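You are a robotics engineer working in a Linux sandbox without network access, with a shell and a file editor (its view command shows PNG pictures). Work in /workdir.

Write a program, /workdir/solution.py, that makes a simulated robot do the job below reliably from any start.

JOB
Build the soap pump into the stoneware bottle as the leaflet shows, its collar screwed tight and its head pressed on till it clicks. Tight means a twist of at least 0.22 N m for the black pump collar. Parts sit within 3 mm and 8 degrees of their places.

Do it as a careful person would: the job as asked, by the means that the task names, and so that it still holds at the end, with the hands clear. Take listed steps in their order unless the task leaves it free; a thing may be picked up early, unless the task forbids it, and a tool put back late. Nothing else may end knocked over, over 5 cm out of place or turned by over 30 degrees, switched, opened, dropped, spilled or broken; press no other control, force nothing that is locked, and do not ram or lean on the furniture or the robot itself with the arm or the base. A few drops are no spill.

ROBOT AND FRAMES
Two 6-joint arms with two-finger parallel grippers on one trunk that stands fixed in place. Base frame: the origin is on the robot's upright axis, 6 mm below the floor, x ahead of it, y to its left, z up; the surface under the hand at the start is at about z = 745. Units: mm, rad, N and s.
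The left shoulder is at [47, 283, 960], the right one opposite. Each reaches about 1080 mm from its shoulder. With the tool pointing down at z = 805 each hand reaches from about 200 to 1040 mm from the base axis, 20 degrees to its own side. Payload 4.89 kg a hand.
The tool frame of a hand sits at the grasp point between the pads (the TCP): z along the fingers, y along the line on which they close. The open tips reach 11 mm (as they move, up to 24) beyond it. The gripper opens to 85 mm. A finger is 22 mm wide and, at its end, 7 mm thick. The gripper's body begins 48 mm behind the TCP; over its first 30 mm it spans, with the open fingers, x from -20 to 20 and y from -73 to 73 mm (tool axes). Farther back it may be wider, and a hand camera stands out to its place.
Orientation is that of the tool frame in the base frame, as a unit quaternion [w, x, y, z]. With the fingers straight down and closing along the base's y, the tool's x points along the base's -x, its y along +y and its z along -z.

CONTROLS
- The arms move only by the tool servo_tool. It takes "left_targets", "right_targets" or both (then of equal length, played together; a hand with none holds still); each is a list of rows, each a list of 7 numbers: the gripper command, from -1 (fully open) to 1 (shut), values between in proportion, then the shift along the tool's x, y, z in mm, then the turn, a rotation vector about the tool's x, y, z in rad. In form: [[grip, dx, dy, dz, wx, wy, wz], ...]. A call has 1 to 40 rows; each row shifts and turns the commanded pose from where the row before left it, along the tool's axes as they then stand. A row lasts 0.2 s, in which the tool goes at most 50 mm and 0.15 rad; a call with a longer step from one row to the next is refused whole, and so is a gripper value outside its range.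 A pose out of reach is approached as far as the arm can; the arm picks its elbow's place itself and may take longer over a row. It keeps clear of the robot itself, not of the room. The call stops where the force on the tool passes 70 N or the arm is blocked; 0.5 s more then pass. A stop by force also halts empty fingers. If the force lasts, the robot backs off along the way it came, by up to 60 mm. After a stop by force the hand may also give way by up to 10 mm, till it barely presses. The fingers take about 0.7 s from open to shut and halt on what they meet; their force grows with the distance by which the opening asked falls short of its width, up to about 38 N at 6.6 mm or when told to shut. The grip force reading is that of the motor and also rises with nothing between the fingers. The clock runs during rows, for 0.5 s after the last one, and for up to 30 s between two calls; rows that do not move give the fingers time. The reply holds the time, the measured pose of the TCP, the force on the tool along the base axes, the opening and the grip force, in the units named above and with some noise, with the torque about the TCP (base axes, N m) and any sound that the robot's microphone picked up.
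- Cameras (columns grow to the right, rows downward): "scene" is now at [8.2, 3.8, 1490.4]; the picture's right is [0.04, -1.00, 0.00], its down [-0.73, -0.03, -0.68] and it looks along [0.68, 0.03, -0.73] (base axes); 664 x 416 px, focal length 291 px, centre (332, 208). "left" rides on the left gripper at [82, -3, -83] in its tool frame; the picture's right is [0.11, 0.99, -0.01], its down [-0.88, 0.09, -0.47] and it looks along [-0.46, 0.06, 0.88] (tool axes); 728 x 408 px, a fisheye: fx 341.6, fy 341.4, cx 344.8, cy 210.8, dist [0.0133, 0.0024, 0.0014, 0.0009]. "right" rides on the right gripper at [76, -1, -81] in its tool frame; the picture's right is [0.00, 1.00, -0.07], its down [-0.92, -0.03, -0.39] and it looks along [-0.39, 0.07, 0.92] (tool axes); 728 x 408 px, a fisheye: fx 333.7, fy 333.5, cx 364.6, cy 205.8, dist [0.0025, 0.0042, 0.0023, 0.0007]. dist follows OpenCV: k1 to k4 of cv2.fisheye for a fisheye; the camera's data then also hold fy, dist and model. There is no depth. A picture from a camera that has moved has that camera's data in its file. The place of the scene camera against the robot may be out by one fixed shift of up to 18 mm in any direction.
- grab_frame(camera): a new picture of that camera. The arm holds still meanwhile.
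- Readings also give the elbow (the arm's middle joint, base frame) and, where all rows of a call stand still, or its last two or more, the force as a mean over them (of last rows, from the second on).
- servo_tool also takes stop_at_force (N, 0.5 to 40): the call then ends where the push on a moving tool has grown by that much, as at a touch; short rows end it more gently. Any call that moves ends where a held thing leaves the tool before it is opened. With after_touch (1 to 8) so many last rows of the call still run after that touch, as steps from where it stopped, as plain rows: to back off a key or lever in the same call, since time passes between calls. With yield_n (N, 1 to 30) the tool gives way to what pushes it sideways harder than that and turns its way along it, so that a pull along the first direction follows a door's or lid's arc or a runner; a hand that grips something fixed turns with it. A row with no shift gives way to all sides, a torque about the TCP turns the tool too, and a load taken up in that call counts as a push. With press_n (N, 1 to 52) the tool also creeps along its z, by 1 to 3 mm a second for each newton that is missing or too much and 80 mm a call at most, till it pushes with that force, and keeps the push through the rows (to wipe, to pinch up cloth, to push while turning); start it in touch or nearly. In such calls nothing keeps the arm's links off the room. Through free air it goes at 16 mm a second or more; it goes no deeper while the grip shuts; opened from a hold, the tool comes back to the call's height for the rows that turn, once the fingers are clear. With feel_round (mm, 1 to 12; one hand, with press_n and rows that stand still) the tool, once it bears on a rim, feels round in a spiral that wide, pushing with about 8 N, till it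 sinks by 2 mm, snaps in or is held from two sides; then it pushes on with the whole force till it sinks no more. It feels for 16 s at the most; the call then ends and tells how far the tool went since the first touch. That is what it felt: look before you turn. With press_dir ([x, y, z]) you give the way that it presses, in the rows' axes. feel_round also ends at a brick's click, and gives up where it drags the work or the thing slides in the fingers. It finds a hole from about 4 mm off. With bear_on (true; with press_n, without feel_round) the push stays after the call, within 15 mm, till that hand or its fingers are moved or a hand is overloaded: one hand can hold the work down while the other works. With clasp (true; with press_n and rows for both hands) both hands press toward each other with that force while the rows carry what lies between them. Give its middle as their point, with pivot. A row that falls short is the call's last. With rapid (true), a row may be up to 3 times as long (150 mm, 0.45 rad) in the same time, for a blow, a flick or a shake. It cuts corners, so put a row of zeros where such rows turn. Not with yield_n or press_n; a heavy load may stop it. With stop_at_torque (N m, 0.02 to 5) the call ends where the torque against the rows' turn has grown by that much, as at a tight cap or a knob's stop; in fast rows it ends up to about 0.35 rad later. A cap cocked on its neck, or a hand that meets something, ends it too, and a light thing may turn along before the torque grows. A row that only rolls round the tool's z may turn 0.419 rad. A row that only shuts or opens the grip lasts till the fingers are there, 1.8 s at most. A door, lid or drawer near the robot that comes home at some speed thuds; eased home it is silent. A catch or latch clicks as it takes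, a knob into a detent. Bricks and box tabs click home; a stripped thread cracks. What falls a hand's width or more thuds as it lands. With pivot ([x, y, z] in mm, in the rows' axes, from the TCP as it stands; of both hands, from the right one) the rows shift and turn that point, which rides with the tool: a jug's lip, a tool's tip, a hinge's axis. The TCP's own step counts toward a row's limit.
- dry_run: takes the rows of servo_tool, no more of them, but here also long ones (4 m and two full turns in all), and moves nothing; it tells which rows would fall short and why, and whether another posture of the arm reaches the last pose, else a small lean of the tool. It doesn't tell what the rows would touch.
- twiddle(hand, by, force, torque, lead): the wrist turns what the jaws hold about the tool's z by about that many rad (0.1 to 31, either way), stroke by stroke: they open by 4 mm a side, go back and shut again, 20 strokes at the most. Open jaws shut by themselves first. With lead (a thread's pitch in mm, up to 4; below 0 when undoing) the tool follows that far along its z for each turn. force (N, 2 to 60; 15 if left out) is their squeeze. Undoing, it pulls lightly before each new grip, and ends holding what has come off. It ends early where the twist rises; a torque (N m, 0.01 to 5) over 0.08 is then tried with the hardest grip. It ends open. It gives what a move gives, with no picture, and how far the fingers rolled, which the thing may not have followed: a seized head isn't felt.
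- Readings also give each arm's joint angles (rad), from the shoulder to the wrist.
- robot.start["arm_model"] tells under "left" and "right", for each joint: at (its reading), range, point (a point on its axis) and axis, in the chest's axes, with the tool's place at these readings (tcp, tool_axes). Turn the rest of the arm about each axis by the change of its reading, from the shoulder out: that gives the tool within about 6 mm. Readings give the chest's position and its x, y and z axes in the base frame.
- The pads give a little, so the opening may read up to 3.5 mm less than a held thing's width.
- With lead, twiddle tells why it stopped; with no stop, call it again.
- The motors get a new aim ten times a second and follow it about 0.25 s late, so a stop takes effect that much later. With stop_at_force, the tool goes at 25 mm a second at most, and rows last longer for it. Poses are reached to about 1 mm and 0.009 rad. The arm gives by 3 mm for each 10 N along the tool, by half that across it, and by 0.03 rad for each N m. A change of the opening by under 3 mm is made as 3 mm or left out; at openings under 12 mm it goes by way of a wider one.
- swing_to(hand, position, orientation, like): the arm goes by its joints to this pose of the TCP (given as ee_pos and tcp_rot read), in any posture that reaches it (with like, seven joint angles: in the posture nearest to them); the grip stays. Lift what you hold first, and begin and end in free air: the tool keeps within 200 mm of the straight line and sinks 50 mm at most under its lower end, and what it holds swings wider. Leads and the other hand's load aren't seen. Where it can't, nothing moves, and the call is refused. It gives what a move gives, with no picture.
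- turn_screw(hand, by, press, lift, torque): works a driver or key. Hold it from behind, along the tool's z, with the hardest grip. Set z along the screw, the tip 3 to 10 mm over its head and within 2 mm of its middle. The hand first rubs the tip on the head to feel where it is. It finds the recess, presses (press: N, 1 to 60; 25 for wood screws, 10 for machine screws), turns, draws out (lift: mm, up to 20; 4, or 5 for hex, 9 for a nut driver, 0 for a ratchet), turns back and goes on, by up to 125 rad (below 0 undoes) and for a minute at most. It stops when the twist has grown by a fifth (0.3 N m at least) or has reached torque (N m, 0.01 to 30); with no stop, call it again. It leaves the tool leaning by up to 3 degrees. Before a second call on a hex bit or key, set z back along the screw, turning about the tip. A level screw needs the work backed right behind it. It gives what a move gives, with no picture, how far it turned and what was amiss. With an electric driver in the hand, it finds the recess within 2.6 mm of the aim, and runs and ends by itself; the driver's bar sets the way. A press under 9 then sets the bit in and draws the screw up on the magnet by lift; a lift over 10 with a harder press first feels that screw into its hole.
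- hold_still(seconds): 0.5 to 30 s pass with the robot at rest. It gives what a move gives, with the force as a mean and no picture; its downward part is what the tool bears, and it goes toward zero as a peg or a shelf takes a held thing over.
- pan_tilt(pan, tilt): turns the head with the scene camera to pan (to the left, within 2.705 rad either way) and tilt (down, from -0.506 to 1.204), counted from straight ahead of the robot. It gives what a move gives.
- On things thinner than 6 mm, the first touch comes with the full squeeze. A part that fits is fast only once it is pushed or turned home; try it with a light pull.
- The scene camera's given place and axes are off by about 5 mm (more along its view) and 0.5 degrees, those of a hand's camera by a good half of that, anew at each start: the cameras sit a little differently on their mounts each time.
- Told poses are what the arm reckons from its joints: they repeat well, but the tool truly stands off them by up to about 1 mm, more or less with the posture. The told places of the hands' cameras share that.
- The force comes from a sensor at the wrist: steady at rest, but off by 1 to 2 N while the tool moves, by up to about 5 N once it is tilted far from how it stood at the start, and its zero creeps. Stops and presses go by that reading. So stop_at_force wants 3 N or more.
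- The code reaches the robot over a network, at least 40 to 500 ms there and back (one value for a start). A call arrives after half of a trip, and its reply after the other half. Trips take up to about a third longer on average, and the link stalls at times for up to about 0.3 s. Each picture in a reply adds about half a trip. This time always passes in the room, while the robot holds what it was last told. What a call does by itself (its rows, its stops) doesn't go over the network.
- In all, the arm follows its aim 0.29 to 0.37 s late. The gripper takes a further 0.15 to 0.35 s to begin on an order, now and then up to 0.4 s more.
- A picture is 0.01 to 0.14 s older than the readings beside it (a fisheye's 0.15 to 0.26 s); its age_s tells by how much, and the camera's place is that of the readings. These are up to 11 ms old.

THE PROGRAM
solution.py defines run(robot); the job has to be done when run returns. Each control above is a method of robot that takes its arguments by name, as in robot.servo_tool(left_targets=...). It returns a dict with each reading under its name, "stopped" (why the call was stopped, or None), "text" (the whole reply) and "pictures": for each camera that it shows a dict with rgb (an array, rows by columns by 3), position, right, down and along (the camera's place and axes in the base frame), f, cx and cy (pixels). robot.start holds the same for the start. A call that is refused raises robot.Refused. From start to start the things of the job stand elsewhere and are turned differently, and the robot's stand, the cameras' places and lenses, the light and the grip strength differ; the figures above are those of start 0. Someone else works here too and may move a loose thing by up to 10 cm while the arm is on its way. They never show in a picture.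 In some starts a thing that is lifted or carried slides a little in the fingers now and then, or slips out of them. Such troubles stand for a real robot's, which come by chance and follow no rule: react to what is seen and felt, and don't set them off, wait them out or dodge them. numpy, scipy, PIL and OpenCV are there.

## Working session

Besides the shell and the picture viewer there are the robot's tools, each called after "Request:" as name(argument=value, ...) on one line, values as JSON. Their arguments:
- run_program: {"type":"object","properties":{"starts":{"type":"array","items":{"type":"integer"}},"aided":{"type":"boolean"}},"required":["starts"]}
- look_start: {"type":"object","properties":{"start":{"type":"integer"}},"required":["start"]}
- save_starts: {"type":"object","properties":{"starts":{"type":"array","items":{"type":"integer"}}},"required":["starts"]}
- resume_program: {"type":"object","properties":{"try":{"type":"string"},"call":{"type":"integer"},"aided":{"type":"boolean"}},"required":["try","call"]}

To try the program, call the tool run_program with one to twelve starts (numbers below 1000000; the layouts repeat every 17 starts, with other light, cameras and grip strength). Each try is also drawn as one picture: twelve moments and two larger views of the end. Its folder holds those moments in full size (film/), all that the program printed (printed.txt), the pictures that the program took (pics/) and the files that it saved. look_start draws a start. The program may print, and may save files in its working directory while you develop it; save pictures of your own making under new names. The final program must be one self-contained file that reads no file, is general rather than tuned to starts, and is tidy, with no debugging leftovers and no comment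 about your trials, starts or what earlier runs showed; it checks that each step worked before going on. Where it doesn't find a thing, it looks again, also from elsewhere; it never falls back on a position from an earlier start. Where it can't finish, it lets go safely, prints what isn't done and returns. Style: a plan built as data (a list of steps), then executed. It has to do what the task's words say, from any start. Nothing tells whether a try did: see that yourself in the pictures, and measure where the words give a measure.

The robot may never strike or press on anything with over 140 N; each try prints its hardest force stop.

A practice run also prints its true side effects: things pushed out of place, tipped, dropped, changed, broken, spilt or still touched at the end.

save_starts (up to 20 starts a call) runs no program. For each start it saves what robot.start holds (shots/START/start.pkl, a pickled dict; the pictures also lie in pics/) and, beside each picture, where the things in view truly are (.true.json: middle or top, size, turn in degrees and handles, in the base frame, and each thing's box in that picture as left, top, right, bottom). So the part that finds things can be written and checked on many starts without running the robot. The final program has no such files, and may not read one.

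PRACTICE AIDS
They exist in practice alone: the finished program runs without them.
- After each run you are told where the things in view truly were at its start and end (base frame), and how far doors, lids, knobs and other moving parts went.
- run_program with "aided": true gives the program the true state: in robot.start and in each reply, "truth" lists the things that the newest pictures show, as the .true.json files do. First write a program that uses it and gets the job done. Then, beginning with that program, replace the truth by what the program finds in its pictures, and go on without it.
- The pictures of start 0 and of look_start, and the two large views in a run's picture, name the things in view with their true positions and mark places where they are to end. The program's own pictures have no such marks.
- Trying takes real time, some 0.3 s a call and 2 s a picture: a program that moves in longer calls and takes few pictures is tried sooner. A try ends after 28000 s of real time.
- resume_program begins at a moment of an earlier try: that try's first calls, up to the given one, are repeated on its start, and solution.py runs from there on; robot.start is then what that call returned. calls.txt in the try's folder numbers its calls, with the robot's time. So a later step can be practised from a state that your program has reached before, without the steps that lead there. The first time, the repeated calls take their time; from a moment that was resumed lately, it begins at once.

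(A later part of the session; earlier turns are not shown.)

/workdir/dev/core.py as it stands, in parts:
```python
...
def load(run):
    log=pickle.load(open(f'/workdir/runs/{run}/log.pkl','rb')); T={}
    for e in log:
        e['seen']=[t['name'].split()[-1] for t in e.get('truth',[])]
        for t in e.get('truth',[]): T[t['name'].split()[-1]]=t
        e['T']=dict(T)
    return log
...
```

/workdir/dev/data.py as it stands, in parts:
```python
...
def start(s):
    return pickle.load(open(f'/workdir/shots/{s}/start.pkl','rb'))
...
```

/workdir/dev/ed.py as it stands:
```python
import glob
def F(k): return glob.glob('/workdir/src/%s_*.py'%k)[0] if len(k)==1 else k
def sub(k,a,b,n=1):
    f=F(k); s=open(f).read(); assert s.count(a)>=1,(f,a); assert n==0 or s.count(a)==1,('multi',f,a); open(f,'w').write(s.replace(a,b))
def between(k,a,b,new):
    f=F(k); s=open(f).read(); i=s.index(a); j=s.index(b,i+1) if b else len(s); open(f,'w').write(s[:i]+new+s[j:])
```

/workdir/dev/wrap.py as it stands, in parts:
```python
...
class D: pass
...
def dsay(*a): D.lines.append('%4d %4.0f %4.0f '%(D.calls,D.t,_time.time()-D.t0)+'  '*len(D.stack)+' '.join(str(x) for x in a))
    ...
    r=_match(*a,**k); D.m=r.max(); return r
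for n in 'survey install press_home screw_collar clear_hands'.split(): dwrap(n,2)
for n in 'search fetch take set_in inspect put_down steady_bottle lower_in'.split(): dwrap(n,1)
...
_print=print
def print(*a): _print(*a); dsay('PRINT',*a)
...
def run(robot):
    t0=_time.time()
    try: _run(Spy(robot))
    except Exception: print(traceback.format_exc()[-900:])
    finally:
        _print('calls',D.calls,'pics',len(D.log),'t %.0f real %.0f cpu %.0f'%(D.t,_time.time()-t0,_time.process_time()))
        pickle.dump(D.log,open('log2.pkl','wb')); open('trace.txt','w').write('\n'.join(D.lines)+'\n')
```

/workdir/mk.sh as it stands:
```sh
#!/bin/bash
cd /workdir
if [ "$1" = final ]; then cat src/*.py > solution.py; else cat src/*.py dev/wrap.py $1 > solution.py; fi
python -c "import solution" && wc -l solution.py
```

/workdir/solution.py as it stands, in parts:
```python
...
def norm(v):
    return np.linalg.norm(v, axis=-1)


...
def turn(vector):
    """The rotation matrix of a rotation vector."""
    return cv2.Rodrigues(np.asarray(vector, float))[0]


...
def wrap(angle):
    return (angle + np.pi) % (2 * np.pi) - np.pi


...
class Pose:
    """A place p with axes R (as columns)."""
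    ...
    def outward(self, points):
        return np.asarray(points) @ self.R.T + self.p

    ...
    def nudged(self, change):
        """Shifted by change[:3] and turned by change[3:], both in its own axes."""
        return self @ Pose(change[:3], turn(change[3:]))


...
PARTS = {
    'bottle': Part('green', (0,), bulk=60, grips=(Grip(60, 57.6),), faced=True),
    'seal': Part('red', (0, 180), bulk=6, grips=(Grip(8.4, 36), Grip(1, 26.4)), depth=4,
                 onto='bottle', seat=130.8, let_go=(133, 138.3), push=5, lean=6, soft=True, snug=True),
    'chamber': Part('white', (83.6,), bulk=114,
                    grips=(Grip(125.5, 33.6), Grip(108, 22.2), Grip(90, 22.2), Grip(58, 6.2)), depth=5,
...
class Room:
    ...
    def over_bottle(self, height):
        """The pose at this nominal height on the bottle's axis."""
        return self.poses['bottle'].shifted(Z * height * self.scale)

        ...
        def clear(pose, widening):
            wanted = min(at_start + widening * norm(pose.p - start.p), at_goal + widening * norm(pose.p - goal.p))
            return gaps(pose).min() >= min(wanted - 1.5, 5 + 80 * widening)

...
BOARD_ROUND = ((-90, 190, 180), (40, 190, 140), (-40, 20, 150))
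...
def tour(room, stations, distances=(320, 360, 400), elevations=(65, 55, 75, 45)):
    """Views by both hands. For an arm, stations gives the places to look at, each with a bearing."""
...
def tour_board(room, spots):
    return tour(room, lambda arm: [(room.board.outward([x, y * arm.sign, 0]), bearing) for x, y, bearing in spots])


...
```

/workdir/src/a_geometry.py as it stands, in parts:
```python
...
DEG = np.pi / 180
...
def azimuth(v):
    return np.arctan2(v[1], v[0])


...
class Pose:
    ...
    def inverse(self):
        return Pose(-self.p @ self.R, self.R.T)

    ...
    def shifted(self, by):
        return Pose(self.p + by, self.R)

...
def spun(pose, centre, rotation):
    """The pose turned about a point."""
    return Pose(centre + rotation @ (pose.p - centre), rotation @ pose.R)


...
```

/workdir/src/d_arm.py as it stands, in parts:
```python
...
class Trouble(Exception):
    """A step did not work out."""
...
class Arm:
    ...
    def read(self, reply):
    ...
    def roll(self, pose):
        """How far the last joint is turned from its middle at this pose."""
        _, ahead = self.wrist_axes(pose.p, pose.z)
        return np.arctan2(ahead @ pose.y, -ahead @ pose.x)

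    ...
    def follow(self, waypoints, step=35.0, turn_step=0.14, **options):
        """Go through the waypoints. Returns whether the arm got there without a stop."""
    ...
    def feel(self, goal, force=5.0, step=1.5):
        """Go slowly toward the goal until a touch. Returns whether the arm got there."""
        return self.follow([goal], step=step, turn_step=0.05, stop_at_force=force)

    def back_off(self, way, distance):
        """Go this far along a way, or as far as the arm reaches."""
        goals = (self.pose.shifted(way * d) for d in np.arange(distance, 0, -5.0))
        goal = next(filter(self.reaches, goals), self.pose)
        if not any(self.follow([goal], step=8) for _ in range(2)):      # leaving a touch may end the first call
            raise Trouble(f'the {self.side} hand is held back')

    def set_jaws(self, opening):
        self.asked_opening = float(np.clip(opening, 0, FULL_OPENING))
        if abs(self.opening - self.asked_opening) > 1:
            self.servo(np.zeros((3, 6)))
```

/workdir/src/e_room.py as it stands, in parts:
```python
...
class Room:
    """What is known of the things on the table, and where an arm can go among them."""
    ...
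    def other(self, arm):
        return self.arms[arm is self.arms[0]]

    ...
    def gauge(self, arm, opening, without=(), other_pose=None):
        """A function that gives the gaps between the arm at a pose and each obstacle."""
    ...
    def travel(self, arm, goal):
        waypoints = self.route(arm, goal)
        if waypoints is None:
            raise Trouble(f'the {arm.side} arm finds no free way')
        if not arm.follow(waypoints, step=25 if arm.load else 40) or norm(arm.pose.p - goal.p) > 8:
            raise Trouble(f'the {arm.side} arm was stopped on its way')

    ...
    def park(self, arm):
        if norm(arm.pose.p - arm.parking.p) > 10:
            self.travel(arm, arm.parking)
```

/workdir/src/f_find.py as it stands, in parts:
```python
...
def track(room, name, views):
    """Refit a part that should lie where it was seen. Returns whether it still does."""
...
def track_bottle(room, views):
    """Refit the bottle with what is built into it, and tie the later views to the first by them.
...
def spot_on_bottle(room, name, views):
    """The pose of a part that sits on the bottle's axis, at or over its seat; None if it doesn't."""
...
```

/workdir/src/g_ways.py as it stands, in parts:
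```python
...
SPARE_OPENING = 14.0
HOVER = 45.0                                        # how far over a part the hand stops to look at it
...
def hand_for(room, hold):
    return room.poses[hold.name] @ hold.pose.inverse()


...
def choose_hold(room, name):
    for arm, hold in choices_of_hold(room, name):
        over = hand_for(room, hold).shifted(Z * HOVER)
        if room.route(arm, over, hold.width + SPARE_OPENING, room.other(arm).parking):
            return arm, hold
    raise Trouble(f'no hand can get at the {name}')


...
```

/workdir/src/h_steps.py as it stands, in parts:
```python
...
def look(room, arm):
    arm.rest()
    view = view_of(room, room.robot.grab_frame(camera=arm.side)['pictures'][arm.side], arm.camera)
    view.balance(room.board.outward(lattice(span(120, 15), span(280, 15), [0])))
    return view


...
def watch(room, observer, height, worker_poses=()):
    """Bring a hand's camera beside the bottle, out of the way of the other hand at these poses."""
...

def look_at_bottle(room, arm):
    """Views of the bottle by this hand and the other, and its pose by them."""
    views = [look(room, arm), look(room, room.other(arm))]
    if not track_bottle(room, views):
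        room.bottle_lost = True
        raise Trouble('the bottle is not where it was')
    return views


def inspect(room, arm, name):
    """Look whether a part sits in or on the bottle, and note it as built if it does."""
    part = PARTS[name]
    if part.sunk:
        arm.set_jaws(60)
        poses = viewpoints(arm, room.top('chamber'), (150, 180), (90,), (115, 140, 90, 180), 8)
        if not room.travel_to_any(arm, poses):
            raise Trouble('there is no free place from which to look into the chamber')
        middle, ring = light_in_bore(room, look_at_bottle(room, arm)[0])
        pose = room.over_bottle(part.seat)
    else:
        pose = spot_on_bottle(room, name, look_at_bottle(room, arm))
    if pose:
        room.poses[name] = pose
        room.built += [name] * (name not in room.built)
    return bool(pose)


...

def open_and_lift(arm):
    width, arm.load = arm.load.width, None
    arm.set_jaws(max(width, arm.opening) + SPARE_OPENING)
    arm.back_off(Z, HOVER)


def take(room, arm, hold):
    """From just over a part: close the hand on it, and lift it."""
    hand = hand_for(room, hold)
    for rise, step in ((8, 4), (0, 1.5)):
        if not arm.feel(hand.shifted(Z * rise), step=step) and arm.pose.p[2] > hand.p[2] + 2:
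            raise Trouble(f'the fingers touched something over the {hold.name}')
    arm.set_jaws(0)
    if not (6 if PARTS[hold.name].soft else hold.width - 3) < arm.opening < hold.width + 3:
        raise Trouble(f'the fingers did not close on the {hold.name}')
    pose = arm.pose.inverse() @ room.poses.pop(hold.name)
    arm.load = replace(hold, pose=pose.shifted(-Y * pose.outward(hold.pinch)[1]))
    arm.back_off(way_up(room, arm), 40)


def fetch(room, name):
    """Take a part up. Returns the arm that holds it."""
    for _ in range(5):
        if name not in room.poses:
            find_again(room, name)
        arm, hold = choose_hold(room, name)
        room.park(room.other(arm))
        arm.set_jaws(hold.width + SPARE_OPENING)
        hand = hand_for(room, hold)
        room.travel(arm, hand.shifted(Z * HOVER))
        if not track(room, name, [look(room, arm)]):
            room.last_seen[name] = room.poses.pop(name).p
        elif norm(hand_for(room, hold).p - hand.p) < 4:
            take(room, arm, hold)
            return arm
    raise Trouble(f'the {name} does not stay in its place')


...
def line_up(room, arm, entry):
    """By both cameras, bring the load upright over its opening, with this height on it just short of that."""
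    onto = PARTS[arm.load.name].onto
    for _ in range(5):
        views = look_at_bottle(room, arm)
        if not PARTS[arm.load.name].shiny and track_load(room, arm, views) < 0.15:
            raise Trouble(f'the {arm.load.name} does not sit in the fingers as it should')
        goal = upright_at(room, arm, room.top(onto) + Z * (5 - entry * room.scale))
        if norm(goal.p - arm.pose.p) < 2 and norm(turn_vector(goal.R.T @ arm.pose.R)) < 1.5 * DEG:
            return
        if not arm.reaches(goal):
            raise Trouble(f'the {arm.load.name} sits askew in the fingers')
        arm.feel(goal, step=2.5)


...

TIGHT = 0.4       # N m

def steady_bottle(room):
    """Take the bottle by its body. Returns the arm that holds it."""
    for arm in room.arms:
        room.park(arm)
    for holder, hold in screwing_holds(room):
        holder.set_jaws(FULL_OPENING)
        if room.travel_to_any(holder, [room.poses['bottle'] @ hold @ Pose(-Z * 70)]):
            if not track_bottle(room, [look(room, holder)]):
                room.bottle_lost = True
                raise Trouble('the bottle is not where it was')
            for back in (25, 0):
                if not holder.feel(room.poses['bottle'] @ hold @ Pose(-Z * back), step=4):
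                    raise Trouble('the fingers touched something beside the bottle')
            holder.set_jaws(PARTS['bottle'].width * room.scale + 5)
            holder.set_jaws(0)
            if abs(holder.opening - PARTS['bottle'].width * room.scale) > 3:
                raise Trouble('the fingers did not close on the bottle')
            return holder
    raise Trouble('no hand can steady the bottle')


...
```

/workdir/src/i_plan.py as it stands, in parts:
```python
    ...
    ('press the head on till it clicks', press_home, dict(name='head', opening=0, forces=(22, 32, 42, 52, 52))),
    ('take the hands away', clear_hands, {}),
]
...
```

Request:
run_program(starts=[100,101,102,103,104,105,106,107,108,109,110,111], aided=true)

```text
start 100: the program ran to its end; ended at 1 s after 3 calls; force stops 0; side effects: none; picture: runs/026_start100/film.png
truly, at the start (base frame, mm): red neck seal middle [706.0, 56.0, 756.0], turned -57.0 degrees; white pump chamber middle [786.0, 166.0, 761.0], turned 76.0 degrees; steel valve ball middle [723.0, 170.0, 769.0], turned -80.0 degrees; pump spring middle [782.0, 122.0, 764.0], turned 44.0 degrees; blue piston middle [849.0, 3.0, 779.0], turned -84.0 degrees; yellow lock sleeve middle [779.0, -264.0, 759.0], turned 20.0 degrees; black pump collar middle [914.0, -189.0, 765.0], turned -76.0 degrees; black pump head middle [668.0, -20.0, 753.0], turned 167.0 degrees; stoneware bottle middle [784.0, -9.0, 819.0], turned -80.0 degrees
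truly, at the end (base frame, mm): red neck seal middle [706.0, 56.0, 756.0], turned -57.0 degrees; white pump chamber middle [786.0, 166.0, 761.0], turned 76.0 degrees; steel valve ball middle [723.0, 170.0, 769.0], turned -80.0 degrees; pump spring middle [782.0, 122.0, 764.0], turned 44.0 degrees; blue piston middle [849.0, 3.0, 779.0], turned -84.0 degrees; yellow lock sleeve middle [779.0, -264.0, 759.0], turned 20.0 degrees; black pump collar middle [914.0, -189.0, 765.0], turned -76.0 degrees; black pump head middle [668.0, -20.0, 753.0], turned 167.0 degrees; stoneware bottle middle [784.0, -9.0, 819.0], turned -80.0 degrees
Traceback (most recent call last):
  File "solution.py", line 1866, in run
    try: _run(Spy(robot))
         ~~~~^^^^^^^^^^^^
  File "solution.py", line 1784, in run
    if not carry_out(room, *step):
           ~~~~~~~~~^^^^^^^^^^^^^
  File "solution.py", line 1765, in carry_out
    action(room, **details)
    ~~~~~~^^^^^^^^^^^^^^^^^
  File "solution.py", line 1844, in g
    try: r=f(*a,**k)
           ~^^^^^^^^
  File "solution.py", line 1445, in survey
    close = tour(room, BOARD_ROUND)
  File "solution.py", line 1373, in tour
    for target, bearing in stations(arm):
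                           ~~~~~~~~^^^^^
TypeError: 'tuple' object is not callable

calls 3 pics 3 t 0 real 6 cpu 2

start 101: the program ran to its end; ended at 0 s after 3 calls; force stops 0; side effects: none; picture: runs/026_start101/film.png
truly, at the start (base frame, mm): red neck seal middle [700.0, -94.0, 758.0], turned -120.0 degrees; white pump chamber middle [900.0, -14.0, 763.0], turned 78.0 degrees; pump spring middle [925.0, 153.0, 767.0], turned -3.0 degrees; blue piston middle [820.0, -67.0, 781.0], turned -33.0 degrees; yellow lock sleeve middle [583.0, -173.0, 752.0], turned 33.0 degrees; black pump collar middle [775.0, -166.0, 768.0], turned 165.0 degrees; black pump head middle [749.0, -242.0, 765.0], turned -110.0 degrees; stoneware bottle middle [787.0, -24.0, 819.0], turned -95.0 degrees
truly, at the end (base frame, mm): red neck seal middle [700.0, -94.0, 758.0], turned -120.0 degrees; white pump chamber middle [900.0, -14.0, 763.0], turned 78.0 degrees; pump spring middle [925.0, 153.0, 767.0], turned -3.0 degrees; blue piston middle [820.0, -67.0, 781.0], turned -33.0 degrees; yellow lock sleeve middle [583.0, -173.0, 752.0], turned 33.0 degrees; black pump collar middle [775.0, -166.0, 768.0], turned 165.0 degrees; black pump head middle [749.0, -242.0, 765.0], turned -110.0 degrees; stoneware bottle middle [787.0, -24.0, 819.0], turned -95.0 degrees
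Traceback (most recent call last):
  File "solution.py", line 1866, in run
    try: _run(Spy(robot))
         ~~~~^^^^^^^^^^^^
  File "solution.py", line 1784, in run
    if not carry_out(room, *step):
           ~~~~~~~~~^^^^^^^^^^^^^
  File "solution.py", line 1765, in carry_out
    action(room, **details)
    ~~~~~~^^^^^^^^^^^^^^^^^
  File "solution.py", line 1844, in g
    try: r=f(*a,**k)
           ~^^^^^^^^
  File "solution.py", line 1445, in survey
    close = tour(room, BOARD_ROUND)
  File "solution.py", line 1373, in tour
    for target, bearing in stations(arm):
                           ~~~~~~~~^^^^^
TypeError: 'tuple' object is not callable

calls 3 pics 3 t 0 real 5 cpu 2

start 102: the program ran to its end; ended at 1 s after 3 calls; force stops 0; side effects: none; picture: runs/026_start102/film.png
truly, at the start (base frame, mm): red neck seal middle [553.0, 170.0, 759.0], turned 127.0 degrees; white pump chamber middle [782.0, 125.0, 764.0], turned -93.0 degrees; pump spring middle [849.0, -145.0, 768.0], turned 160.0 degrees; blue piston middle [672.0, 67.0, 783.0], turned 55.0 degrees; yellow lock sleeve middle [607.0, -208.0, 762.0], turned -158.0 degrees; black pump collar middle [828.0, -220.0, 769.0], turned -176.0 degrees; black pump head middle [628.0, -254.0, 766.0], turned -178.0 degrees; stoneware bottle middle [671.0, -102.0, 822.0], turned -81.0 degrees; pump parts board middle [724.0, -94.0, 777.0], turned -81.0 degrees
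truly, at the end (base frame, mm): red neck seal middle [553.0, 170.0, 759.0], turned 127.0 degrees; white pump chamber middle [782.0, 125.0, 764.0], turned -93.0 degrees; pump spring middle [849.0, -145.0, 768.0], turned 160.0 degrees; blue piston middle [672.0, 67.0, 783.0], turned 55.0 degrees; yellow lock sleeve middle [607.0, -208.0, 762.0], turned -158.0 degrees; black pump collar middle [828.0, -220.0, 769.0], turned -176.0 degrees; black pump head middle [628.0, -254.0, 766.0], turned -178.0 degrees; stoneware bottle middle [671.0, -102.0, 822.0], turned -81.0 degrees; pump parts board middle [724.0, -94.0, 777.0], turned -81.0 degrees
Traceback (most recent call last):
  File "solution.py", line 1866, in run
    try: _run(Spy(robot))
         ~~~~^^^^^^^^^^^^
  File "solution.py", line 1784, in run
    if not carry_out(room, *step):
           ~~~~~~~~~^^^^^^^^^^^^^
  File "solution.py", line 1765, in carry_out
    action(room, **details)
    ~~~~~~^^^^^^^^^^^^^^^^^
  File "solution.py", line 1844, in g
    try: r=f(*a,**k)
           ~^^^^^^^^
  File "solution.py", line 1445, in survey
    close = tour(room, BOARD_ROUND)
  File "solution.py", line 1373, in tour
    for target, bearing in stations(arm):
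                           ~~~~~~~~^^^^^
TypeError: 'tuple' object is not callable

calls 3 pics 3 t 0 real 4 cpu 2

start 103: the program ran to its end; ended at 1 s after 3 calls; force stops 0; side effects: none; picture: runs/026_start103/film.png
truly, at the start (base frame, mm): red neck seal middle [489.0, 158.0, 747.0], turned -124.0 degrees; white pump chamber middle [686.0, 215.0, 752.0], turned 22.0 degrees; steel valve ball middle [542.0, 278.0, 759.0], turned -88.0 degrees; pump spring middle [672.0, -7.0, 755.0], turned 104.0 degrees; blue piston middle [683.0, 29.0, 770.0], turned -47.0 degrees; yellow lock sleeve middle [486.0, -92.0, 745.0], turned 13.0 degrees; black pump collar middle [740.0, -25.0, 756.0], turned -93.0 degrees; black pump head middle [557.0, -159.0, 753.0], turned -26.0 degrees; stoneware bottle middle [578.0, 99.0, 808.0], turned -88.0 degrees; pump parts board middle [630.0, 101.0, 764.0], turned -88.0 degrees
truly, at the end (base frame, mm): red neck seal middle [489.0, 158.0, 747.0], turned -124.0 degrees; white pump chamber middle [686.0, 215.0, 752.0], turned 22.0 degrees; steel valve ball middle [542.0, 278.0, 759.0], turned -88.0 degrees; pump spring middle [672.0, -7.0, 755.0], turned 104.0 degrees; blue piston middle [683.0, 29.0, 770.0], turned -47.0 degrees; yellow lock sleeve middle [486.0, -92.0, 745.0], turned 13.0 degrees; black pump collar middle [740.0, -25.0, 756.0], turned -93.0 degrees; black pump head middle [557.0, -159.0, 753.0], turned -26.0 degrees; stoneware bottle middle [578.0, 99.0, 808.0], turned -88.0 degrees; pump parts board middle [630.0, 101.0, 764.0], turned -88.0 degrees
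Traceback (most recent call last):
  File "solution.py", line 1866, in run
    try: _run(Spy(robot))
         ~~~~^^^^^^^^^^^^
  File "solution.py", line 1784, in run
    if not carry_out(room, *step):
           ~~~~~~~~~^^^^^^^^^^^^^
  File "solution.py", line 1765, in carry_out
    action(room, **details)
    ~~~~~~^^^^^^^^^^^^^^^^^
  File "solution.py", line 1844, in g
    try: r=f(*a,**k)
           ~^^^^^^^^
  File "solution.py", line 1445, in survey
    close = tour(room, BOARD_ROUND)
  File "solution.py", line 1373, in tour
    for target, bearing in stations(arm):
                           ~~~~~~~~^^^^^
TypeError: 'tuple' object is not callable

calls 3 pics 3 t 0 real 5 cpu 2

start 104: the program ran to its end; ended at 1 s after 3 calls; force stops 0; side effects: none; picture: runs/026_start104/film.png
truly, at the start (base frame, mm): red neck seal middle [459.0, -195.0, 753.0], turned -60.0 degrees; white pump chamber middle [759.0, -136.0, 767.0], turned 11.0 degrees; blue piston middle [740.0, 75.0, 786.0], turned -146.0 degrees; yellow lock sleeve middle [539.0, -173.0, 756.0], turned 6.0 degrees; black pump collar middle [662.0, -308.0, 772.0], turned 144.0 degrees; black pump head middle [568.0, -263.0, 769.0], turned 55.0 degrees; stoneware bottle middle [677.0, -66.0, 825.0], turned -102.0 degrees
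truly, at the end (base frame, mm): red neck seal middle [459.0, -195.0, 753.0], turned -60.0 degrees; white pump chamber middle [759.0, -136.0, 767.0], turned 11.0 degrees; blue piston middle [740.0, 75.0, 786.0], turned -146.0 degrees; yellow lock sleeve middle [539.0, -173.0, 756.0], turned 6.0 degrees; black pump collar middle [662.0, -308.0, 772.0], turned 144.0 degrees; black pump head middle [568.0, -263.0, 769.0], turned 55.0 degrees; stoneware bottle middle [677.0, -66.0, 825.0], turned -102.0 degrees
Traceback (most recent call last):
  File "solution.py", line 1866, in run
    try: _run(Spy(robot))
         ~~~~^^^^^^^^^^^^
  File "solution.py", line 1784, in run
    if not carry_out(room, *step):
           ~~~~~~~~~^^^^^^^^^^^^^
  File "solution.py", line 1765, in carry_out
    action(room, **details)
    ~~~~~~^^^^^^^^^^^^^^^^^
  File "solution.py", line 1844, in g
    try: r=f(*a,**k)
           ~^^^^^^^^
  File "solution.py", line 1445, in survey
    close = tour(room, BOARD_ROUND)
  File "solution.py", line 1373, in tour
    for target, bearing in stations(arm):
                           ~~~~~~~~^^^^^
TypeError: 'tuple' object is not callable

calls 3 pics 3 t 0 real 4 cpu 2

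start 105: the program ran to its end; ended at 2 s after 3 calls; force stops 0; side effects: none; picture: runs/026_start105/film.png
truly, at the start (base frame, mm): red neck seal middle [716.0, -147.0, 752.0], turned -16.0 degrees; white pump chamber middle [957.0, 218.0, 761.0], turned 5.0 degrees; steel valve ball middle [771.0, 180.0, 768.0], turned -87.0 degrees; blue piston middle [916.0, -135.0, 779.0], turned -63.0 degrees; yellow lock sleeve middle [692.0, 20.0, 750.0], turned 5.0 degrees; black pump collar middle [908.0, -213.0, 765.0], turned -89.0 degrees; black pump head middle [786.0, -251.0, 762.0], turned -13.0 degrees; stoneware bottle middle [809.0, -4.0, 818.0], turned -87.0 degrees
truly, at the end (base frame, mm): red neck seal middle [716.0, -147.0, 752.0], turned -16.0 degrees; white pump chamber middle [957.0, 218.0, 761.0], turned 5.0 degrees; steel valve ball middle [771.0, 180.0, 768.0], turned -87.0 degrees; pump spring middle [976.0, -128.0, 764.0], turned 101.0 degrees; blue piston middle [916.0, -135.0, 779.0], turned -63.0 degrees; yellow lock sleeve middle [692.0, 20.0, 750.0], turned 5.0 degrees; black pump collar middle [908.0, -213.0, 765.0], turned -89.0 degrees; black pump head middle [786.0, -251.0, 762.0], turned -13.0 degrees; stoneware bottle middle [809.0, -4.0, 818.0], turned -87.0 degrees
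Traceback (most recent call last):
  File "solution.py", line 1866, in run
    try: _run(Spy(robot))
         ~~~~^^^^^^^^^^^^
  File "solution.py", line 1784, in run
    if not carry_out(room, *step):
           ~~~~~~~~~^^^^^^^^^^^^^
  File "solution.py", line 1765, in carry_out
    action(room, **details)
    ~~~~~~^^^^^^^^^^^^^^^^^
  File "solution.py", line 1844, in g
    try: r=f(*a,**k)
           ~^^^^^^^^
  File "solution.py", line 1445, in survey
    close = tour(room, BOARD_ROUND)
  File "solution.py", line 1373, in tour
    for target, bearing in stations(arm):
                           ~~~~~~~~^^^^^
TypeError: 'tuple' object is not callable

calls 3 pics 3 t 0 real 6 cpu 2

start 106: the program ran to its end; ended at 0 s after 3 calls; force stops 0; side effects: none; picture: runs/026_start106/film.png
truly, at the start (base frame, mm): red neck seal middle [453.0, 28.0, 754.0], turned -150.0 degrees; white pump chamber middle [653.0, 9.0, 768.0], turned 131.0 degrees; steel valve ball middle [539.0, 202.0, 775.0], turned -87.0 degrees; pump spring middle [704.0, -47.0, 772.0], turned -153.0 degrees; blue piston middle [593.0, 81.0, 786.0], turned -63.0 degrees; yellow lock sleeve middle [499.0, 195.0, 766.0], turned 148.0 degrees; black pump collar middle [753.0, 46.0, 772.0], turned 112.0 degrees; black pump head middle [521.0, -174.0, 769.0], turned -155.0 degrees; stoneware bottle middle [578.0, 24.0, 824.0], turned -87.0 degrees; pump parts board middle [630.0, 27.0, 781.0], turned -87.0 degrees; pump leaflet middle [891.0, 52.0, 882.0], turned -85.0 degrees
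truly, at the end (base frame, mm): red neck seal middle [453.0, 28.0, 754.0], turned -150.0 degrees; white pump chamber middle [653.0, 9.0, 768.0], turned 131.0 degrees; steel valve ball middle [539.0, 202.0, 775.0], turned -87.0 degrees; pump spring middle [704.0, -47.0, 772.0], turned -153.0 degrees; blue piston middle [593.0, 81.0, 786.0], turned -63.0 degrees; yellow lock sleeve middle [499.0, 195.0, 766.0], turned 148.0 degrees; black pump collar middle [753.0, 46.0, 772.0], turned 112.0 degrees; black pump head middle [521.0, -174.0, 769.0], turned -155.0 degrees; stoneware bottle middle [578.0, 24.0, 824.0], turned -87.0 degrees; pump parts board middle [630.0, 27.0, 781.0], turned -87.0 degrees; pump leaflet middle [891.0, 52.0, 882.0], turned -85.0 degrees
Traceback (most recent call last):
  File "solution.py", line 1866, in run
    try: _run(Spy(robot))
         ~~~~^^^^^^^^^^^^
  File "solution.py", line 1784, in run
    if not carry_out(room, *step):
           ~~~~~~~~~^^^^^^^^^^^^^
  File "solution.py", line 1765, in carry_out
    action(room, **details)
    ~~~~~~^^^^^^^^^^^^^^^^^
  File "solution.py", line 1844, in g
    try: r=f(*a,**k)
           ~^^^^^^^^
  File "solution.py", line 1445, in survey
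    close = tour(room, BOARD_ROUND)
  File "solution.py", line 1373, in tour
    for target, bearing in stations(arm):
                           ~~~~~~~~^^^^^
TypeError: 'tuple' object is not callable

calls 3 pics 3 t 0 real 5 cpu 2

start 107: the program ran to its end; ended at 0 s after 3 calls; force stops 0; side effects: none; picture: runs/026_start107/film.png
truly, at the start (base frame, mm): red neck seal middle [572.0, -138.0, 760.0], turned -76.0 degrees; white pump chamber middle [821.0, 80.0, 764.0], turned -64.0 degrees; steel valve ball middle [638.0, 110.0, 772.0], turned -98.0 degrees; pump spring middle [650.0, -202.0, 768.0], turned -143.0 degrees; blue piston middle [747.0, 139.0, 783.0], turned 43.0 degrees; yellow lock sleeve middle [505.0, -160.0, 754.0], turned 74.0 degrees; black pump collar middle [806.0, -159.0, 769.0], turned 84.0 degrees; black pump head middle [533.0, -297.0, 766.0], turned -174.0 degrees; stoneware bottle middle [642.0, -77.0, 822.0], turned -98.0 degrees; pump parts board middle [695.0, -84.0, 778.0], turned -98.0 degrees
truly, at the end (base frame, mm): red neck seal middle [572.0, -138.0, 760.0], turned -76.0 degrees; white pump chamber middle [821.0, 80.0, 764.0], turned -64.0 degrees; steel valve ball middle [638.0, 110.0, 772.0], turned -98.0 degrees; pump spring middle [650.0, -202.0, 768.0], turned -143.0 degrees; blue piston middle [747.0, 139.0, 783.0], turned 43.0 degrees; yellow lock sleeve middle [505.0, -160.0, 754.0], turned 74.0 degrees; black pump collar middle [806.0, -159.0, 769.0], turned 84.0 degrees; black pump head middle [533.0, -297.0, 766.0], turned -174.0 degrees; stoneware bottle middle [642.0, -77.0, 822.0], turned -98.0 degrees; pump parts board middle [695.0, -84.0, 778.0], turned -98.0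 degrees
Traceback (most recent call last):
  File "solution.py", line 1866, in run
    try: _run(Spy(robot))
         ~~~~^^^^^^^^^^^^
  File "solution.py", line 1784, in run
    if not carry_out(room, *step):
           ~~~~~~~~~^^^^^^^^^^^^^
  File "solution.py", line 1765, in carry_out
    action(room, **details)
    ~~~~~~^^^^^^^^^^^^^^^^^
  File "solution.py", line 1844, in g
    try: r=f(*a,**k)
           ~^^^^^^^^
  File "solution.py", line 1445, in survey
    close = tour(room, BOARD_ROUND)
  File "solution.py", line 1373, in tour
    for target, bearing in stations(arm):
                           ~~~~~~~~^^^^^
TypeError: 'tuple' object is not callable

calls 3 pics 3 t 0 real 5 cpu 2

start 108: the program ran to its end; ended at 0 s after 3 calls; force stops 0; side effects: none; picture: runs/026_start108/film.png
truly, at the start (base frame, mm): red neck seal middle [505.0, 26.0, 755.0], turned 117.0 degrees; white pump chamber middle [644.0, -2.0, 760.0], turned -48.0 degrees; steel valve ball middle [527.0, 204.0, 768.0], turned -88.0 degrees; pump spring middle [597.0, -152.0, 764.0], turned -163.0 degrees; blue piston middle [698.0, 157.0, 779.0], turned 130.0 degrees; yellow lock sleeve middle [441.0, -106.0, 749.0], turned 114.0 degrees; black pump collar middle [689.0, -174.0, 765.0], turned 152.0 degrees; black pump head middle [359.0, -140.0, 753.0], turned 51.0 degrees; stoneware bottle middle [565.0, 16.0, 819.0], turned -88.0 degrees; pump parts board middle [620.0, 18.0, 773.0], turned -88.0 degrees
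truly, at the end (base frame, mm): red neck seal middle [505.0, 26.0, 755.0], turned 117.0 degrees; white pump chamber middle [644.0, -2.0, 760.0], turned -48.0 degrees; steel valve ball middle [527.0, 204.0, 768.0], turned -88.0 degrees; pump spring middle [597.0, -152.0, 764.0], turned -163.0 degrees; blue piston middle [698.0, 157.0, 779.0], turned 130.0 degrees; yellow lock sleeve middle [441.0, -106.0, 749.0], turned 114.0 degrees; black pump collar middle [689.0, -174.0, 765.0], turned 152.0 degrees; black pump head middle [359.0, -140.0, 753.0], turned 51.0 degrees; stoneware bottle middle [565.0, 16.0, 819.0], turned -88.0 degrees; pump parts board middle [620.0, 18.0, 773.0], turned -88.0 degrees
Traceback (most recent call last):
  File "solution.py", line 1866, in run
    try: _run(Spy(robot))
         ~~~~^^^^^^^^^^^^
  File "solution.py", line 1784, in run
    if not carry_out(room, *step):
           ~~~~~~~~~^^^^^^^^^^^^^
  File "solution.py", line 1765, in carry_out
    action(room, **details)
    ~~~~~~^^^^^^^^^^^^^^^^^
  File "solution.py", line 1844, in g
    try: r=f(*a,**k)
           ~^^^^^^^^
  File "solution.py", line 1445, in survey
    close = tour(room, BOARD_ROUND)
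  File "solution.py", line 1373, in tour
    for target, bearing in stations(arm):
                           ~~~~~~~~^^^^^
TypeError: 'tuple' object is not callable

calls 3 pics 3 t 0 real 4 cpu 2

start 109: the program ran to its end; ended at 1 s after 3 calls; force stops 0; side effects: none; picture: runs/026_start109/film.png
truly, at the start (base frame, mm): red neck seal middle [806.0, 236.0, 747.0], turned -11.0 degrees; white pump chamber middle [935.0, 10.0, 752.0], turned -22.0 degrees; pump spring middle [775.0, 61.0, 755.0], turned 156.0 degrees; blue piston middle [826.0, 126.0, 769.0], turned 41.0 degrees; yellow lock sleeve middle [670.0, -325.0, 749.0], turned 129.0 degrees; black pump collar middle [864.0, -219.0, 756.0], turned -85.0 degrees; black pump head middle [665.0, -189.0, 753.0], turned -158.0 degrees; stoneware bottle middle [766.0, -50.0, 807.0], turned -103.0 degrees; pump parts board middle [816.0, -61.0, 764.0], turned -103.0 degrees
truly, at the end (base frame, mm): red neck seal middle [806.0, 236.0, 747.0], turned -11.0 degrees; white pump chamber middle [935.0, 10.0, 752.0], turned -22.0 degrees; steel valve ball middle [778.0, 133.0, 759.0], turned -103.0 degrees; pump spring middle [775.0, 61.0, 755.0], turned 156.0 degrees; blue piston middle [826.0, 126.0, 769.0], turned 41.0 degrees; yellow lock sleeve middle [670.0, -325.0, 749.0], turned 129.0 degrees; black pump collar middle [864.0, -219.0, 756.0], turned -85.0 degrees; black pump head middle [665.0, -189.0, 753.0], turned -158.0 degrees; stoneware bottle middle [766.0, -50.0, 807.0], turned -103.0 degrees; pump parts board middle [816.0, -61.0, 764.0], turned -103.0 degrees
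Traceback (most recent call last):
  File "solution.py", line 1866, in run
    try: _run(Spy(robot))
         ~~~~^^^^^^^^^^^^
  File "solution.py", line 1784, in run
    if not carry_out(room, *step):
           ~~~~~~~~~^^^^^^^^^^^^^
  File "solution.py", line 1765, in carry_out
    action(room, **details)
    ~~~~~~^^^^^^^^^^^^^^^^^
  File "solution.py", line 1844, in g
    try: r=f(*a,**k)
           ~^^^^^^^^
  File "solution.py", line 1445, in survey
    close = tour(room, BOARD_ROUND)
  File "solution.py", line 1373, in tour
    for target, bearing in stations(arm):
                           ~~~~~~~~^^^^^
TypeError: 'tuple' object is not callable

calls 3 pics 3 t 0 real 4 cpu 2

start 110: the program ran to its end; ended at 2 s after 3 calls; force stops 0; side effects: none; picture: runs/026_start110/film.png
truly, at the start (base frame, mm): red neck seal middle [716.0, -4.0, 756.0], turned -47.0 degrees; white pump chamber middle [914.0, 36.0, 761.0], turned 14.0 degrees; pump spring middle [769.0, -179.0, 764.0], turned 88.0 degrees; blue piston middle [813.0, -131.0, 779.0], turned -30.0 degrees; yellow lock sleeve middle [680.0, -144.0, 758.0], turned -92.0 degrees; black pump collar middle [838.0, -51.0, 765.0], turned -71.0 degrees; black pump head middle [643.0, -272.0, 762.0], turned -138.0 degrees; stoneware bottle middle [759.0, -85.0, 817.0], turned -104.0 degrees
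truly, at the end (base frame, mm): red neck seal middle [716.0, -4.0, 756.0], turned -47.0 degrees; white pump chamber middle [914.0, 36.0, 761.0], turned 14.0 degrees; pump spring middle [769.0, -179.0, 764.0], turned 88.0 degrees; blue piston middle [813.0, -131.0, 779.0], turned -30.0 degrees; yellow lock sleeve middle [680.0, -144.0, 758.0], turned -92.0 degrees; black pump collar middle [838.0, -51.0, 765.0], turned -71.0 degrees; black pump head middle [643.0, -272.0, 762.0], turned -138.0 degrees; stoneware bottle middle [759.0, -85.0, 817.0], turned -104.0 degrees
Traceback (most recent call last):
  File "solution.py", line 1866, in run
    try: _run(Spy(robot))
         ~~~~^^^^^^^^^^^^
  File "solution.py", line 1784, in run
    if not carry_out(room, *step):
           ~~~~~~~~~^^^^^^^^^^^^^
  File "solution.py", line 1765, in carry_out
    action(room, **details)
    ~~~~~~^^^^^^^^^^^^^^^^^
  File "solution.py", line 1844, in g
    try: r=f(*a,**k)
           ~^^^^^^^^
  File "solution.py", line 1445, in survey
    close = tour(room, BOARD_ROUND)
  File "solution.py", line 1373, in tour
    for target, bearing in stations(arm):
                           ~~~~~~~~^^^^^
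TypeError: 'tuple' object is not callable

calls 3 pics 3 t 0 real 6 cpu 2

start 111: the program ran to its end; ended at 1 s after 3 calls; force stops 0; side effects: none; picture: runs/026_start111/film.png
truly, at the start (base frame, mm): red neck seal middle [602.0, 226.0, 748.0], turned -108.0 degrees; white pump chamber middle [802.0, 233.0, 753.0], turned -90.0 degrees; pump spring middle [822.0, 159.0, 757.0], turned -99.0 degrees; blue piston middle [875.0, -111.0, 771.0], turned -165.0 degrees; yellow lock sleeve middle [592.0, -99.0, 743.0], turned -66.0 degrees; black pump collar middle [798.0, 15.0, 758.0], turned 122.0 degrees; black pump head middle [673.0, -37.0, 755.0], turned -55.0 degrees; stoneware bottle middle [709.0, 37.0, 809.0], turned -77.0 degrees
truly, at the end (base frame, mm): red neck seal middle [602.0, 226.0, 748.0], turned -108.0 degrees; white pump chamber middle [802.0, 233.0, 753.0], turned -90.0 degrees; pump spring middle [822.0, 159.0, 757.0], turned -99.0 degrees; blue piston middle [875.0, -111.0, 771.0], turned -165.0 degrees; yellow lock sleeve middle [592.0, -99.0, 743.0], turned -66.0 degrees; black pump collar middle [798.0, 15.0, 758.0], turned 122.0 degrees; black pump head middle [673.0, -37.0, 755.0], turned -55.0 degrees; stoneware bottle middle [709.0, 37.0, 809.0], turned -77.0 degrees
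Traceback (most recent call last):
  File "solution.py", line 1866, in run
    try: _run(Spy(robot))
         ~~~~^^^^^^^^^^^^
  File "solution.py", line 1784, in run
    if not carry_out(room, *step):
           ~~~~~~~~~^^^^^^^^^^^^^
  File "solution.py", line 1765, in carry_out
    action(room, **details)
    ~~~~~~^^^^^^^^^^^^^^^^^
  File "solution.py", line 1844, in g
    try: r=f(*a,**k)
           ~^^^^^^^^
  File "solution.py", line 1445, in survey
    close = tour(room, BOARD_ROUND)
  File "solution.py", line 1373, in tour
    for target, bearing in stations(arm):
                           ~~~~~~~~^^^^^
TypeError: 'tuple' object is not callable

calls 3 pics 3 t 0 real 5 cpu 2
```

```bash
cd /workdir/dev && python -c "
from ed import *
sub('h','close = tour(room, BOARD_ROUND)','close = tour_board(room, BOARD_ROUND)')
sub('/workdir/dev/wrap.py','except Exception: print(traceback.format_exc()[-900:])','except Exception: dsay(traceback.format_exc()); print(\"CRASH\",traceback.format_exc()[-120:])')
sub('/workdir/dev/wrap.py','def print(*a): _print(*a);','def print(*a): (D.__dict__.get(\"n\",0)<3 or \"one\" in a[0][:9] or \"built\" in a[0]) and _print(\" \".join(a)[-90:] if \"Not done\" not in a[0] else a[0][:50]); D.n=D.__dict__.get(\"n\",0)+1;')
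" && cat > mock.py <<'E'
# smoke test: kinematic robot, perception run for real but overruled; usage: mock.py [fault rate] [seed]
import os; os.environ['OMP_NUM_THREADS']='1'
import sys,pickle,inspect as I; sys.path.insert(0,'/workdir'); os.chdir('/tmp')
import solution as S, numpy as np, cv2
from solution import Pose,Rotation,Z,norm
rate=float(sys.argv[1]) if sys.argv[1:] else 0; rng=np.random.default_rng(int(sys.argv[2]) if sys.argv[2:] else 0)
log=pickle.load(open('/workdir/runs/025_start5/log2.pkl','rb'))
def pic(e): return dict(e['pic'],rgb=cv2.imdecode(e['pic']['rgb'],1))
def callers(): return {f.function:f.frame.f_locals for f in I.stack(0)}
class R:
    class Refused(Exception): pass
    def __init__(s):
        s.start=pickle.load(open('/workdir/shots/5/start.pkl','rb')); s.r=dict(s.start,stopped=None); s.n=0; s.turn=0
    def pose(s,k): w,x,y,z=s.r[k+'_tcp_rot']; return Pose(s.r[k+'_ee_pos'],Rotation.from_quat([x,y,z,w]).as_matrix())
    def hold_still(s,seconds): return dict(s.r)
    def grab_frame(s,camera):
        s.n+=1
        if s.n<=9: return dict(s.r,pictures={camera:pic(log[s.n-1])})
        if camera=='scene': return dict(s.r,pictures={camera:pic(log[0])})
        a=S.D.room.arms[camera=='right']; c=s.pose(camera)@a.camera.told_mount
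        return dict(s.r,pictures={camera:dict(pic(log[1+(camera=='right')]),position=c.p,right=c.x,down=c.y,along=c.z)})
    def servo_tool(s,**kw):
        C=callers(); stop=None; text=''
        for k in ('left','right'):
            rows=kw.get(k+'_targets')
            if not rows: continue
            assert 1<=len(rows)<=40; p=s.pose(k)
            for r in rows:
                assert norm(np.array(r[1:4]))<=50 and (norm(np.array(r[4:]))<=.15 or abs(r[6])<=.419 and not any(r[1:6])) and -1<=r[0]<=1,r; p=p.nudged(r[1:])
            x,y,z,w=Rotation.from_matrix(p.R).as_quat(); s.r[k+'_tcp_rot']=[w,x,y,z]; s.r[k+'_ee_pos']=p.p
            o=(1-rows[-1][0])*42.5
            if o>0: s.r[k+'_width']=o; s.r[k+'_wrist_torque']=[0,0,0]
            elif 'set_jaws' in C: s.r[k+'_width']=C['take']['hold'].width if 'take' in C else 56 if 'steady_bottle' in C else 43.4 if 'screw_collar' in C else 29 if 'turn_nozzle' in C else 0
            elif 'travel' in C and rng.random()<rate: s.r[k+'_width']=0; stop='stopped in row 1: the held thing left the tool'
            if 'screw_stroke' in C: s.turn+=sum(r[6] for r in rows); s.r[k+'_wrist_torque']=[0,0,.7*(s.turn>17)]
            if 'stop_at_force' in kw and rng.random()<rate/3: stop='stopped in row 1: force'
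            if kw.get('press_n',0)>30: text='heard: snap'
        return dict(s.r,stopped=stop,text=text)
rb=R()
def over(name,f):
    real=getattr(S,name); seen=set()
    def g(*a,**k):
        if rb.n<=9: return real(*a,**k)
        key=str([x for x in a if isinstance(x,str)])+str(len(S.D.room.built))
        if key not in seen:
            seen.add(key); m=S.D.room; keep=dict(m.poses); held=[b.load and b.load.pose for b in m.arms]
            real(*a,**k); m.poses.clear(); m.poses.update(keep)
            for b,h in zip(m.arms,held):
                if h: b.load.pose=h
        return f(*a,**k)
    setattr(S,name,g)
def fake_spot(room,name,views,*a):
    if name=='bottle': return room.poses[name]
    if rng.random()<rate: return None
    part=S.PARTS[name]; Rm=S.turn(Z*rng.uniform(0,7))@S.turn(S.X*S.DEG*(rng.choice(part.rests) if rng.random()<.5 else part.rests[0])); b=Z*part.bulk
    return Pose(room.board.outward([-90,-110,0])-Rm@b-Z*((room.shapes[name].points-b)@Rm.T)[:,2].min(),Rm)
over('spot',fake_spot); over('track',lambda *a:rng.random()>rate); over('track_bottle',lambda *a:rng.random()>rate/8); over('track_load',lambda *a:.5)
def fake_on(room,name,views):
    C=callers(); up=0 if 'press_home' in C or 'turn_nozzle' in C or rb.turn>17 and name!='head' else 5
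    return None if rng.random()<rate/3 else room.over_bottle(S.PARTS[name].seat+up).nudged([0,0,0,0,0,.2*(rate>0 and 'turn_nozzle' not in C)])
over('spot_on_bottle',fake_on); over('light_in_bore',lambda *a:(.3,.2))
S.run(rb)
E
cd .. && ./mk.sh && (timeout 500 python dev/mock.py; tail -20 /tmp/trace.txt | cut -c1-150 | tail -4)
```

```text
1870 solution.py
TS:
                         ^^^^^^^^^^^^^
NameError: name 'TRIAL_OFFSETS' is not defined

calls 33 pics 10 t 0 real 18 cpu 18
  33    0   18 PRINT CRASH r along, across in TRIAL_OFFSETS:
                         ^^^^^^^^^^^^^
NameError: name 'TRIAL_OFFSETS' is not defined
```

```bash
cd /workdir/dev && cat > e5.py <<'E'
from ed import *
sub('h','''def open_and_lift(arm):''','''# Where a part is tried in turn if it doesn't go in: off its line along the pads, and across them.
TRIAL_OFFSETS = ((0, 0), (0, 0), (1.2, 0), (-1.2, 0), (0, 1.2), (0, -1.2), (2.4, 0), (-2.4, 0),
                 (1.4, 1.4), (-1.4, 1.4), (-1.4, -1.4), (1.4, -1.4))


def open_and_lift(arm):''')
between('h','def take(room','    pose = arm.pose.inverse() @ room.poses.pop','''def reach_for(room, name):
    """Bring an open hand over a part. Returns the arm, and the hold that it is set for."""
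    arm, hold = choose_hold(room, name)
    room.park(room.other(arm))
    arm.set_jaws(hold.width + SPARE_OPENING)
    room.travel(arm, hand_for(room, hold).shifted(Z * HOVER))
    return arm, hold


def close_on(room, arm, hold):
    """From just over a part: lower the hand and close it."""
    hand = hand_for(room, hold)
    for rise, step in ((8, 4), (0, 1.5)):
        if not arm.feel(hand.shifted(Z * rise), step=step) and arm.pose.p[2] > hand.p[2] + 2:
            raise Trouble(f'the fingers touched something over the {hold.name}')
    arm.set_jaws(0)
    if not (6 if PARTS[hold.name].soft else hold.width - 3) < arm.opening < hold.width + 3:
        raise Trouble(f'the fingers did not close on the {hold.name}')


def take(room, arm, hold):
    close_on(room, arm, hold)
''')
between('h','        arm, hold = choose_hold(room, name)\n        room.park','        if not track(room, name','''        arm, hold = reach_for(room, name)
        hand = hand_for(room, hold)
''')
sub('h','TIGHT = 0.4','''def turn_nozzle(room):
    """Turn the head till its nozzle stands over the label, unless it does already."""
    def angle_to_go():
        return wrap(azimuth(room.poses['bottle'].x) - azimuth(room.poses['head'].x))

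    if abs(angle_to_go()) < 4 * DEG:
        return
    arm, hold = reach_for(room, 'head')
    watch(room, room.other(arm), PARTS['head'].seat, [hand_for(room, hold)])
    if inspect(room, arm, 'head'):
        close_on(room, arm, hold)
        arm.follow([spun(arm.pose, room.poses['head'].p, turn(Z * angle_to_go()))], turn_step=0.03, stop_at_torque=0.3)
        arm.set_jaws(hold.width + SPARE_OPENING)
        arm.back_off(Z, HOVER)
    if not inspect(room, arm, 'head') or abs(angle_to_go()) > 4 * DEG:
        raise Trouble('the nozzle is not over the label')


TIGHT = 0.4''')
sub('i','''    ('take the hands away\'''','''    ('see that the nozzle has stayed over the label', turn_nozzle, {}),
    ('take the hands away\'''')
sub('/workdir/dev/wrap.py',"'survey install press_home","'survey turn_nozzle install press_home")
E
python e5.py; cat > undef.py <<'E'
import ast,builtins,sys
src=open(sys.argv[1]).read(); t=ast.parse(src); defs=set(dir(builtins)); used={}
for n in ast.walk(t):
    if isinstance(n,(ast.FunctionDef,ast.ClassDef)): defs.add(n.name)
    elif isinstance(n,ast.arg): defs.add(n.arg)
    elif isinstance(n,ast.alias): defs.add(n.asname or n.name)
    elif isinstance(n,ast.ExceptHandler) and n.name: defs.add(n.name)
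    elif isinstance(n,ast.Name):
        if isinstance(n.ctx,ast.Store): defs.add(n.id)
        else: used[n.id]=1
    elif isinstance(n,ast.Attribute): used['.'+n.attr]=1
print('undefined',[u for u in used if u[0]!='.' and u not in defs],'unused',[d for d in defs-set(dir(builtins)) if d not in used and '.'+d not in used])
E
cd .. && cat src/*.py > /tmp/all.py && python dev/undef.py /tmp/all.py && ./mk.sh && (timeout 250 python dev/mock.py; tail -2 /tmp/trace.txt | cut -c1-150;  timeout 300 python dev/mock.py 0.15 1; grep -A25 Traceback /tmp/trace.txt | tail -12 | cut -c1-150)
```

```text
undefined [] unused ['__matmul__', '__init__', '_']
1904 solution.py
let the ball into the chamber: there is no free place from which to look into the chamber
                           ~~~~~~~~~~~~~^^^
TypeError: 'Grip' object is not subscriptable

calls 267 pics 62 t 0 real 35 cpu 35
TypeError: 'Grip' object is not subscriptable

let the ball into the chamber: there is no free place from which to look into the chamber
                           ~~~~~~~~~~~~~^^^
TypeError: 'Grip' object is not subscriptable

calls 325 pics 77 t 0 real 37 cpu 37
           ~^^^^^^^^
  File "/workdir/solution.py", line 1733, in screw_collar
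    room.travel(arm, on_collar(60, -2.6))
                     ~~~~~~~~~^^^^^^^^^^
  File "/workdir/solution.py", line 1729, in on_collar
    height = (room.poses['collar'].p[2] - room.poses['bottle'].p[2]) + part.grips[0][0] * room.scale
                                                                       ~~~~~~~~~~~~~^^^
TypeError: 'Grip' object is not subscriptable

 325    0   37 PRINT CRASH                                                          ~~~~~~~~~~~~~^^^
TypeError: 'Grip' object is not subscriptable
```

```bash
cd /workdir/dev && python -c "
from ed import *
sub('h','part.grips[0][0]','part.grips[0].height')
" && cat > /tmp/x.py <<'E'
_tta=Room.travel_to_any
def _t(s,arm,goals):
    goals=list(goals); r=_tta(s,arm,goals)
    if not r:
        g=s.gauge(arm,arm.opening); _print(D.stack,arm.side,arm.pose.p,s.other(arm).pose.p,[(round(g(p).min()) if np.isfinite(g(p).min()) else 'x',int(g(p).argmin())-len(g(p)),round(float(arm.roll(p)),1)) for p in goals[:10]])
    return r
Room.travel_to_any=_t
E
cd .. && ./mk.sh /tmp/x.py && timeout 250 python dev/mock.py
```

```text
1911 solution.py
['install ball', 'inspect'] left [641.7 -76.9 970. ] [ 647.5 -151.1  959.5] [(-25, -4, 0.5), (-22, -5, 0.1), (-31, -4, 0.9), (0, -8, -0.5), (-19, -4, 0.5), (-15, -5, 0.1), (-27, -2, 0.9), (13, -6, -0.5)]
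let the ball into the chamber: there is no free place from which to look into the chamber
The pump is built.
calls 451 pics 88 t 0 real 44 cpu 45
```

```bash
cd /workdir/dev && cat > e6.py <<'E'
from ed import *
between('h','def look_at_bottle','    if not track_bottle(room, views)','''def look_at_bottle(room, *arms):
    """Views of the bottle by these hands, and its pose as the first of them finds it."""
    views = [look(room, arm) for arm in arms]
''')
sub('h',"        arm.set_jaws(60)\n        poses = viewpoints","        arm.set_jaws(60)\n        room.park(room.other(arm))\n        poses = viewpoints")
sub('h',"spot_on_bottle(room, name, look_at_bottle(room, arm))","spot_on_bottle(room, name, look_at_bottle(room, arm, room.other(arm)))")
sub('h',"views = look_at_bottle(room, arm)","views = look_at_bottle(room, arm, room.other(arm))")
sub('h','''            if not track_bottle(room, [look(room, holder)]):
                room.bottle_lost = True
                raise Trouble('the bottle is not where it was')
''','''            look_at_bottle(room, holder)
''')
E
python e6.py; cd .. && ./mk.sh /tmp/x.py && for s in 1 2; do timeout 280 python dev/mock.py 0.15 $s | cut -c1-250; grep -A25 Traceback /tmp/trace.txt | tail -12 | cut -c1-150; grep PRINT /tmp/trace.txt | cut -c20-140 | tail -n +4; done
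```

```text
1910 solution.py
The pump is built.
calls 518 pics 105 t 0 real 44 cpu 44
set the red seal into the neck: the seal has slipped out of the fingers
set the black collar over the piston: the bottle is not where it was
set the black collar over the piston: the collar has slipped out of the fingers
The pump is built.
calls 855 pics 193 t 0 real 72 cpu 72
T set the black collar over the piston: from close by, what looked like the collar does not
T set the black collar over the piston: from close by, what looked like the collar does not
T The pump is built.
```

```bash
cd /workdir && ./mk.sh
```

```text
1903 solution.py
```

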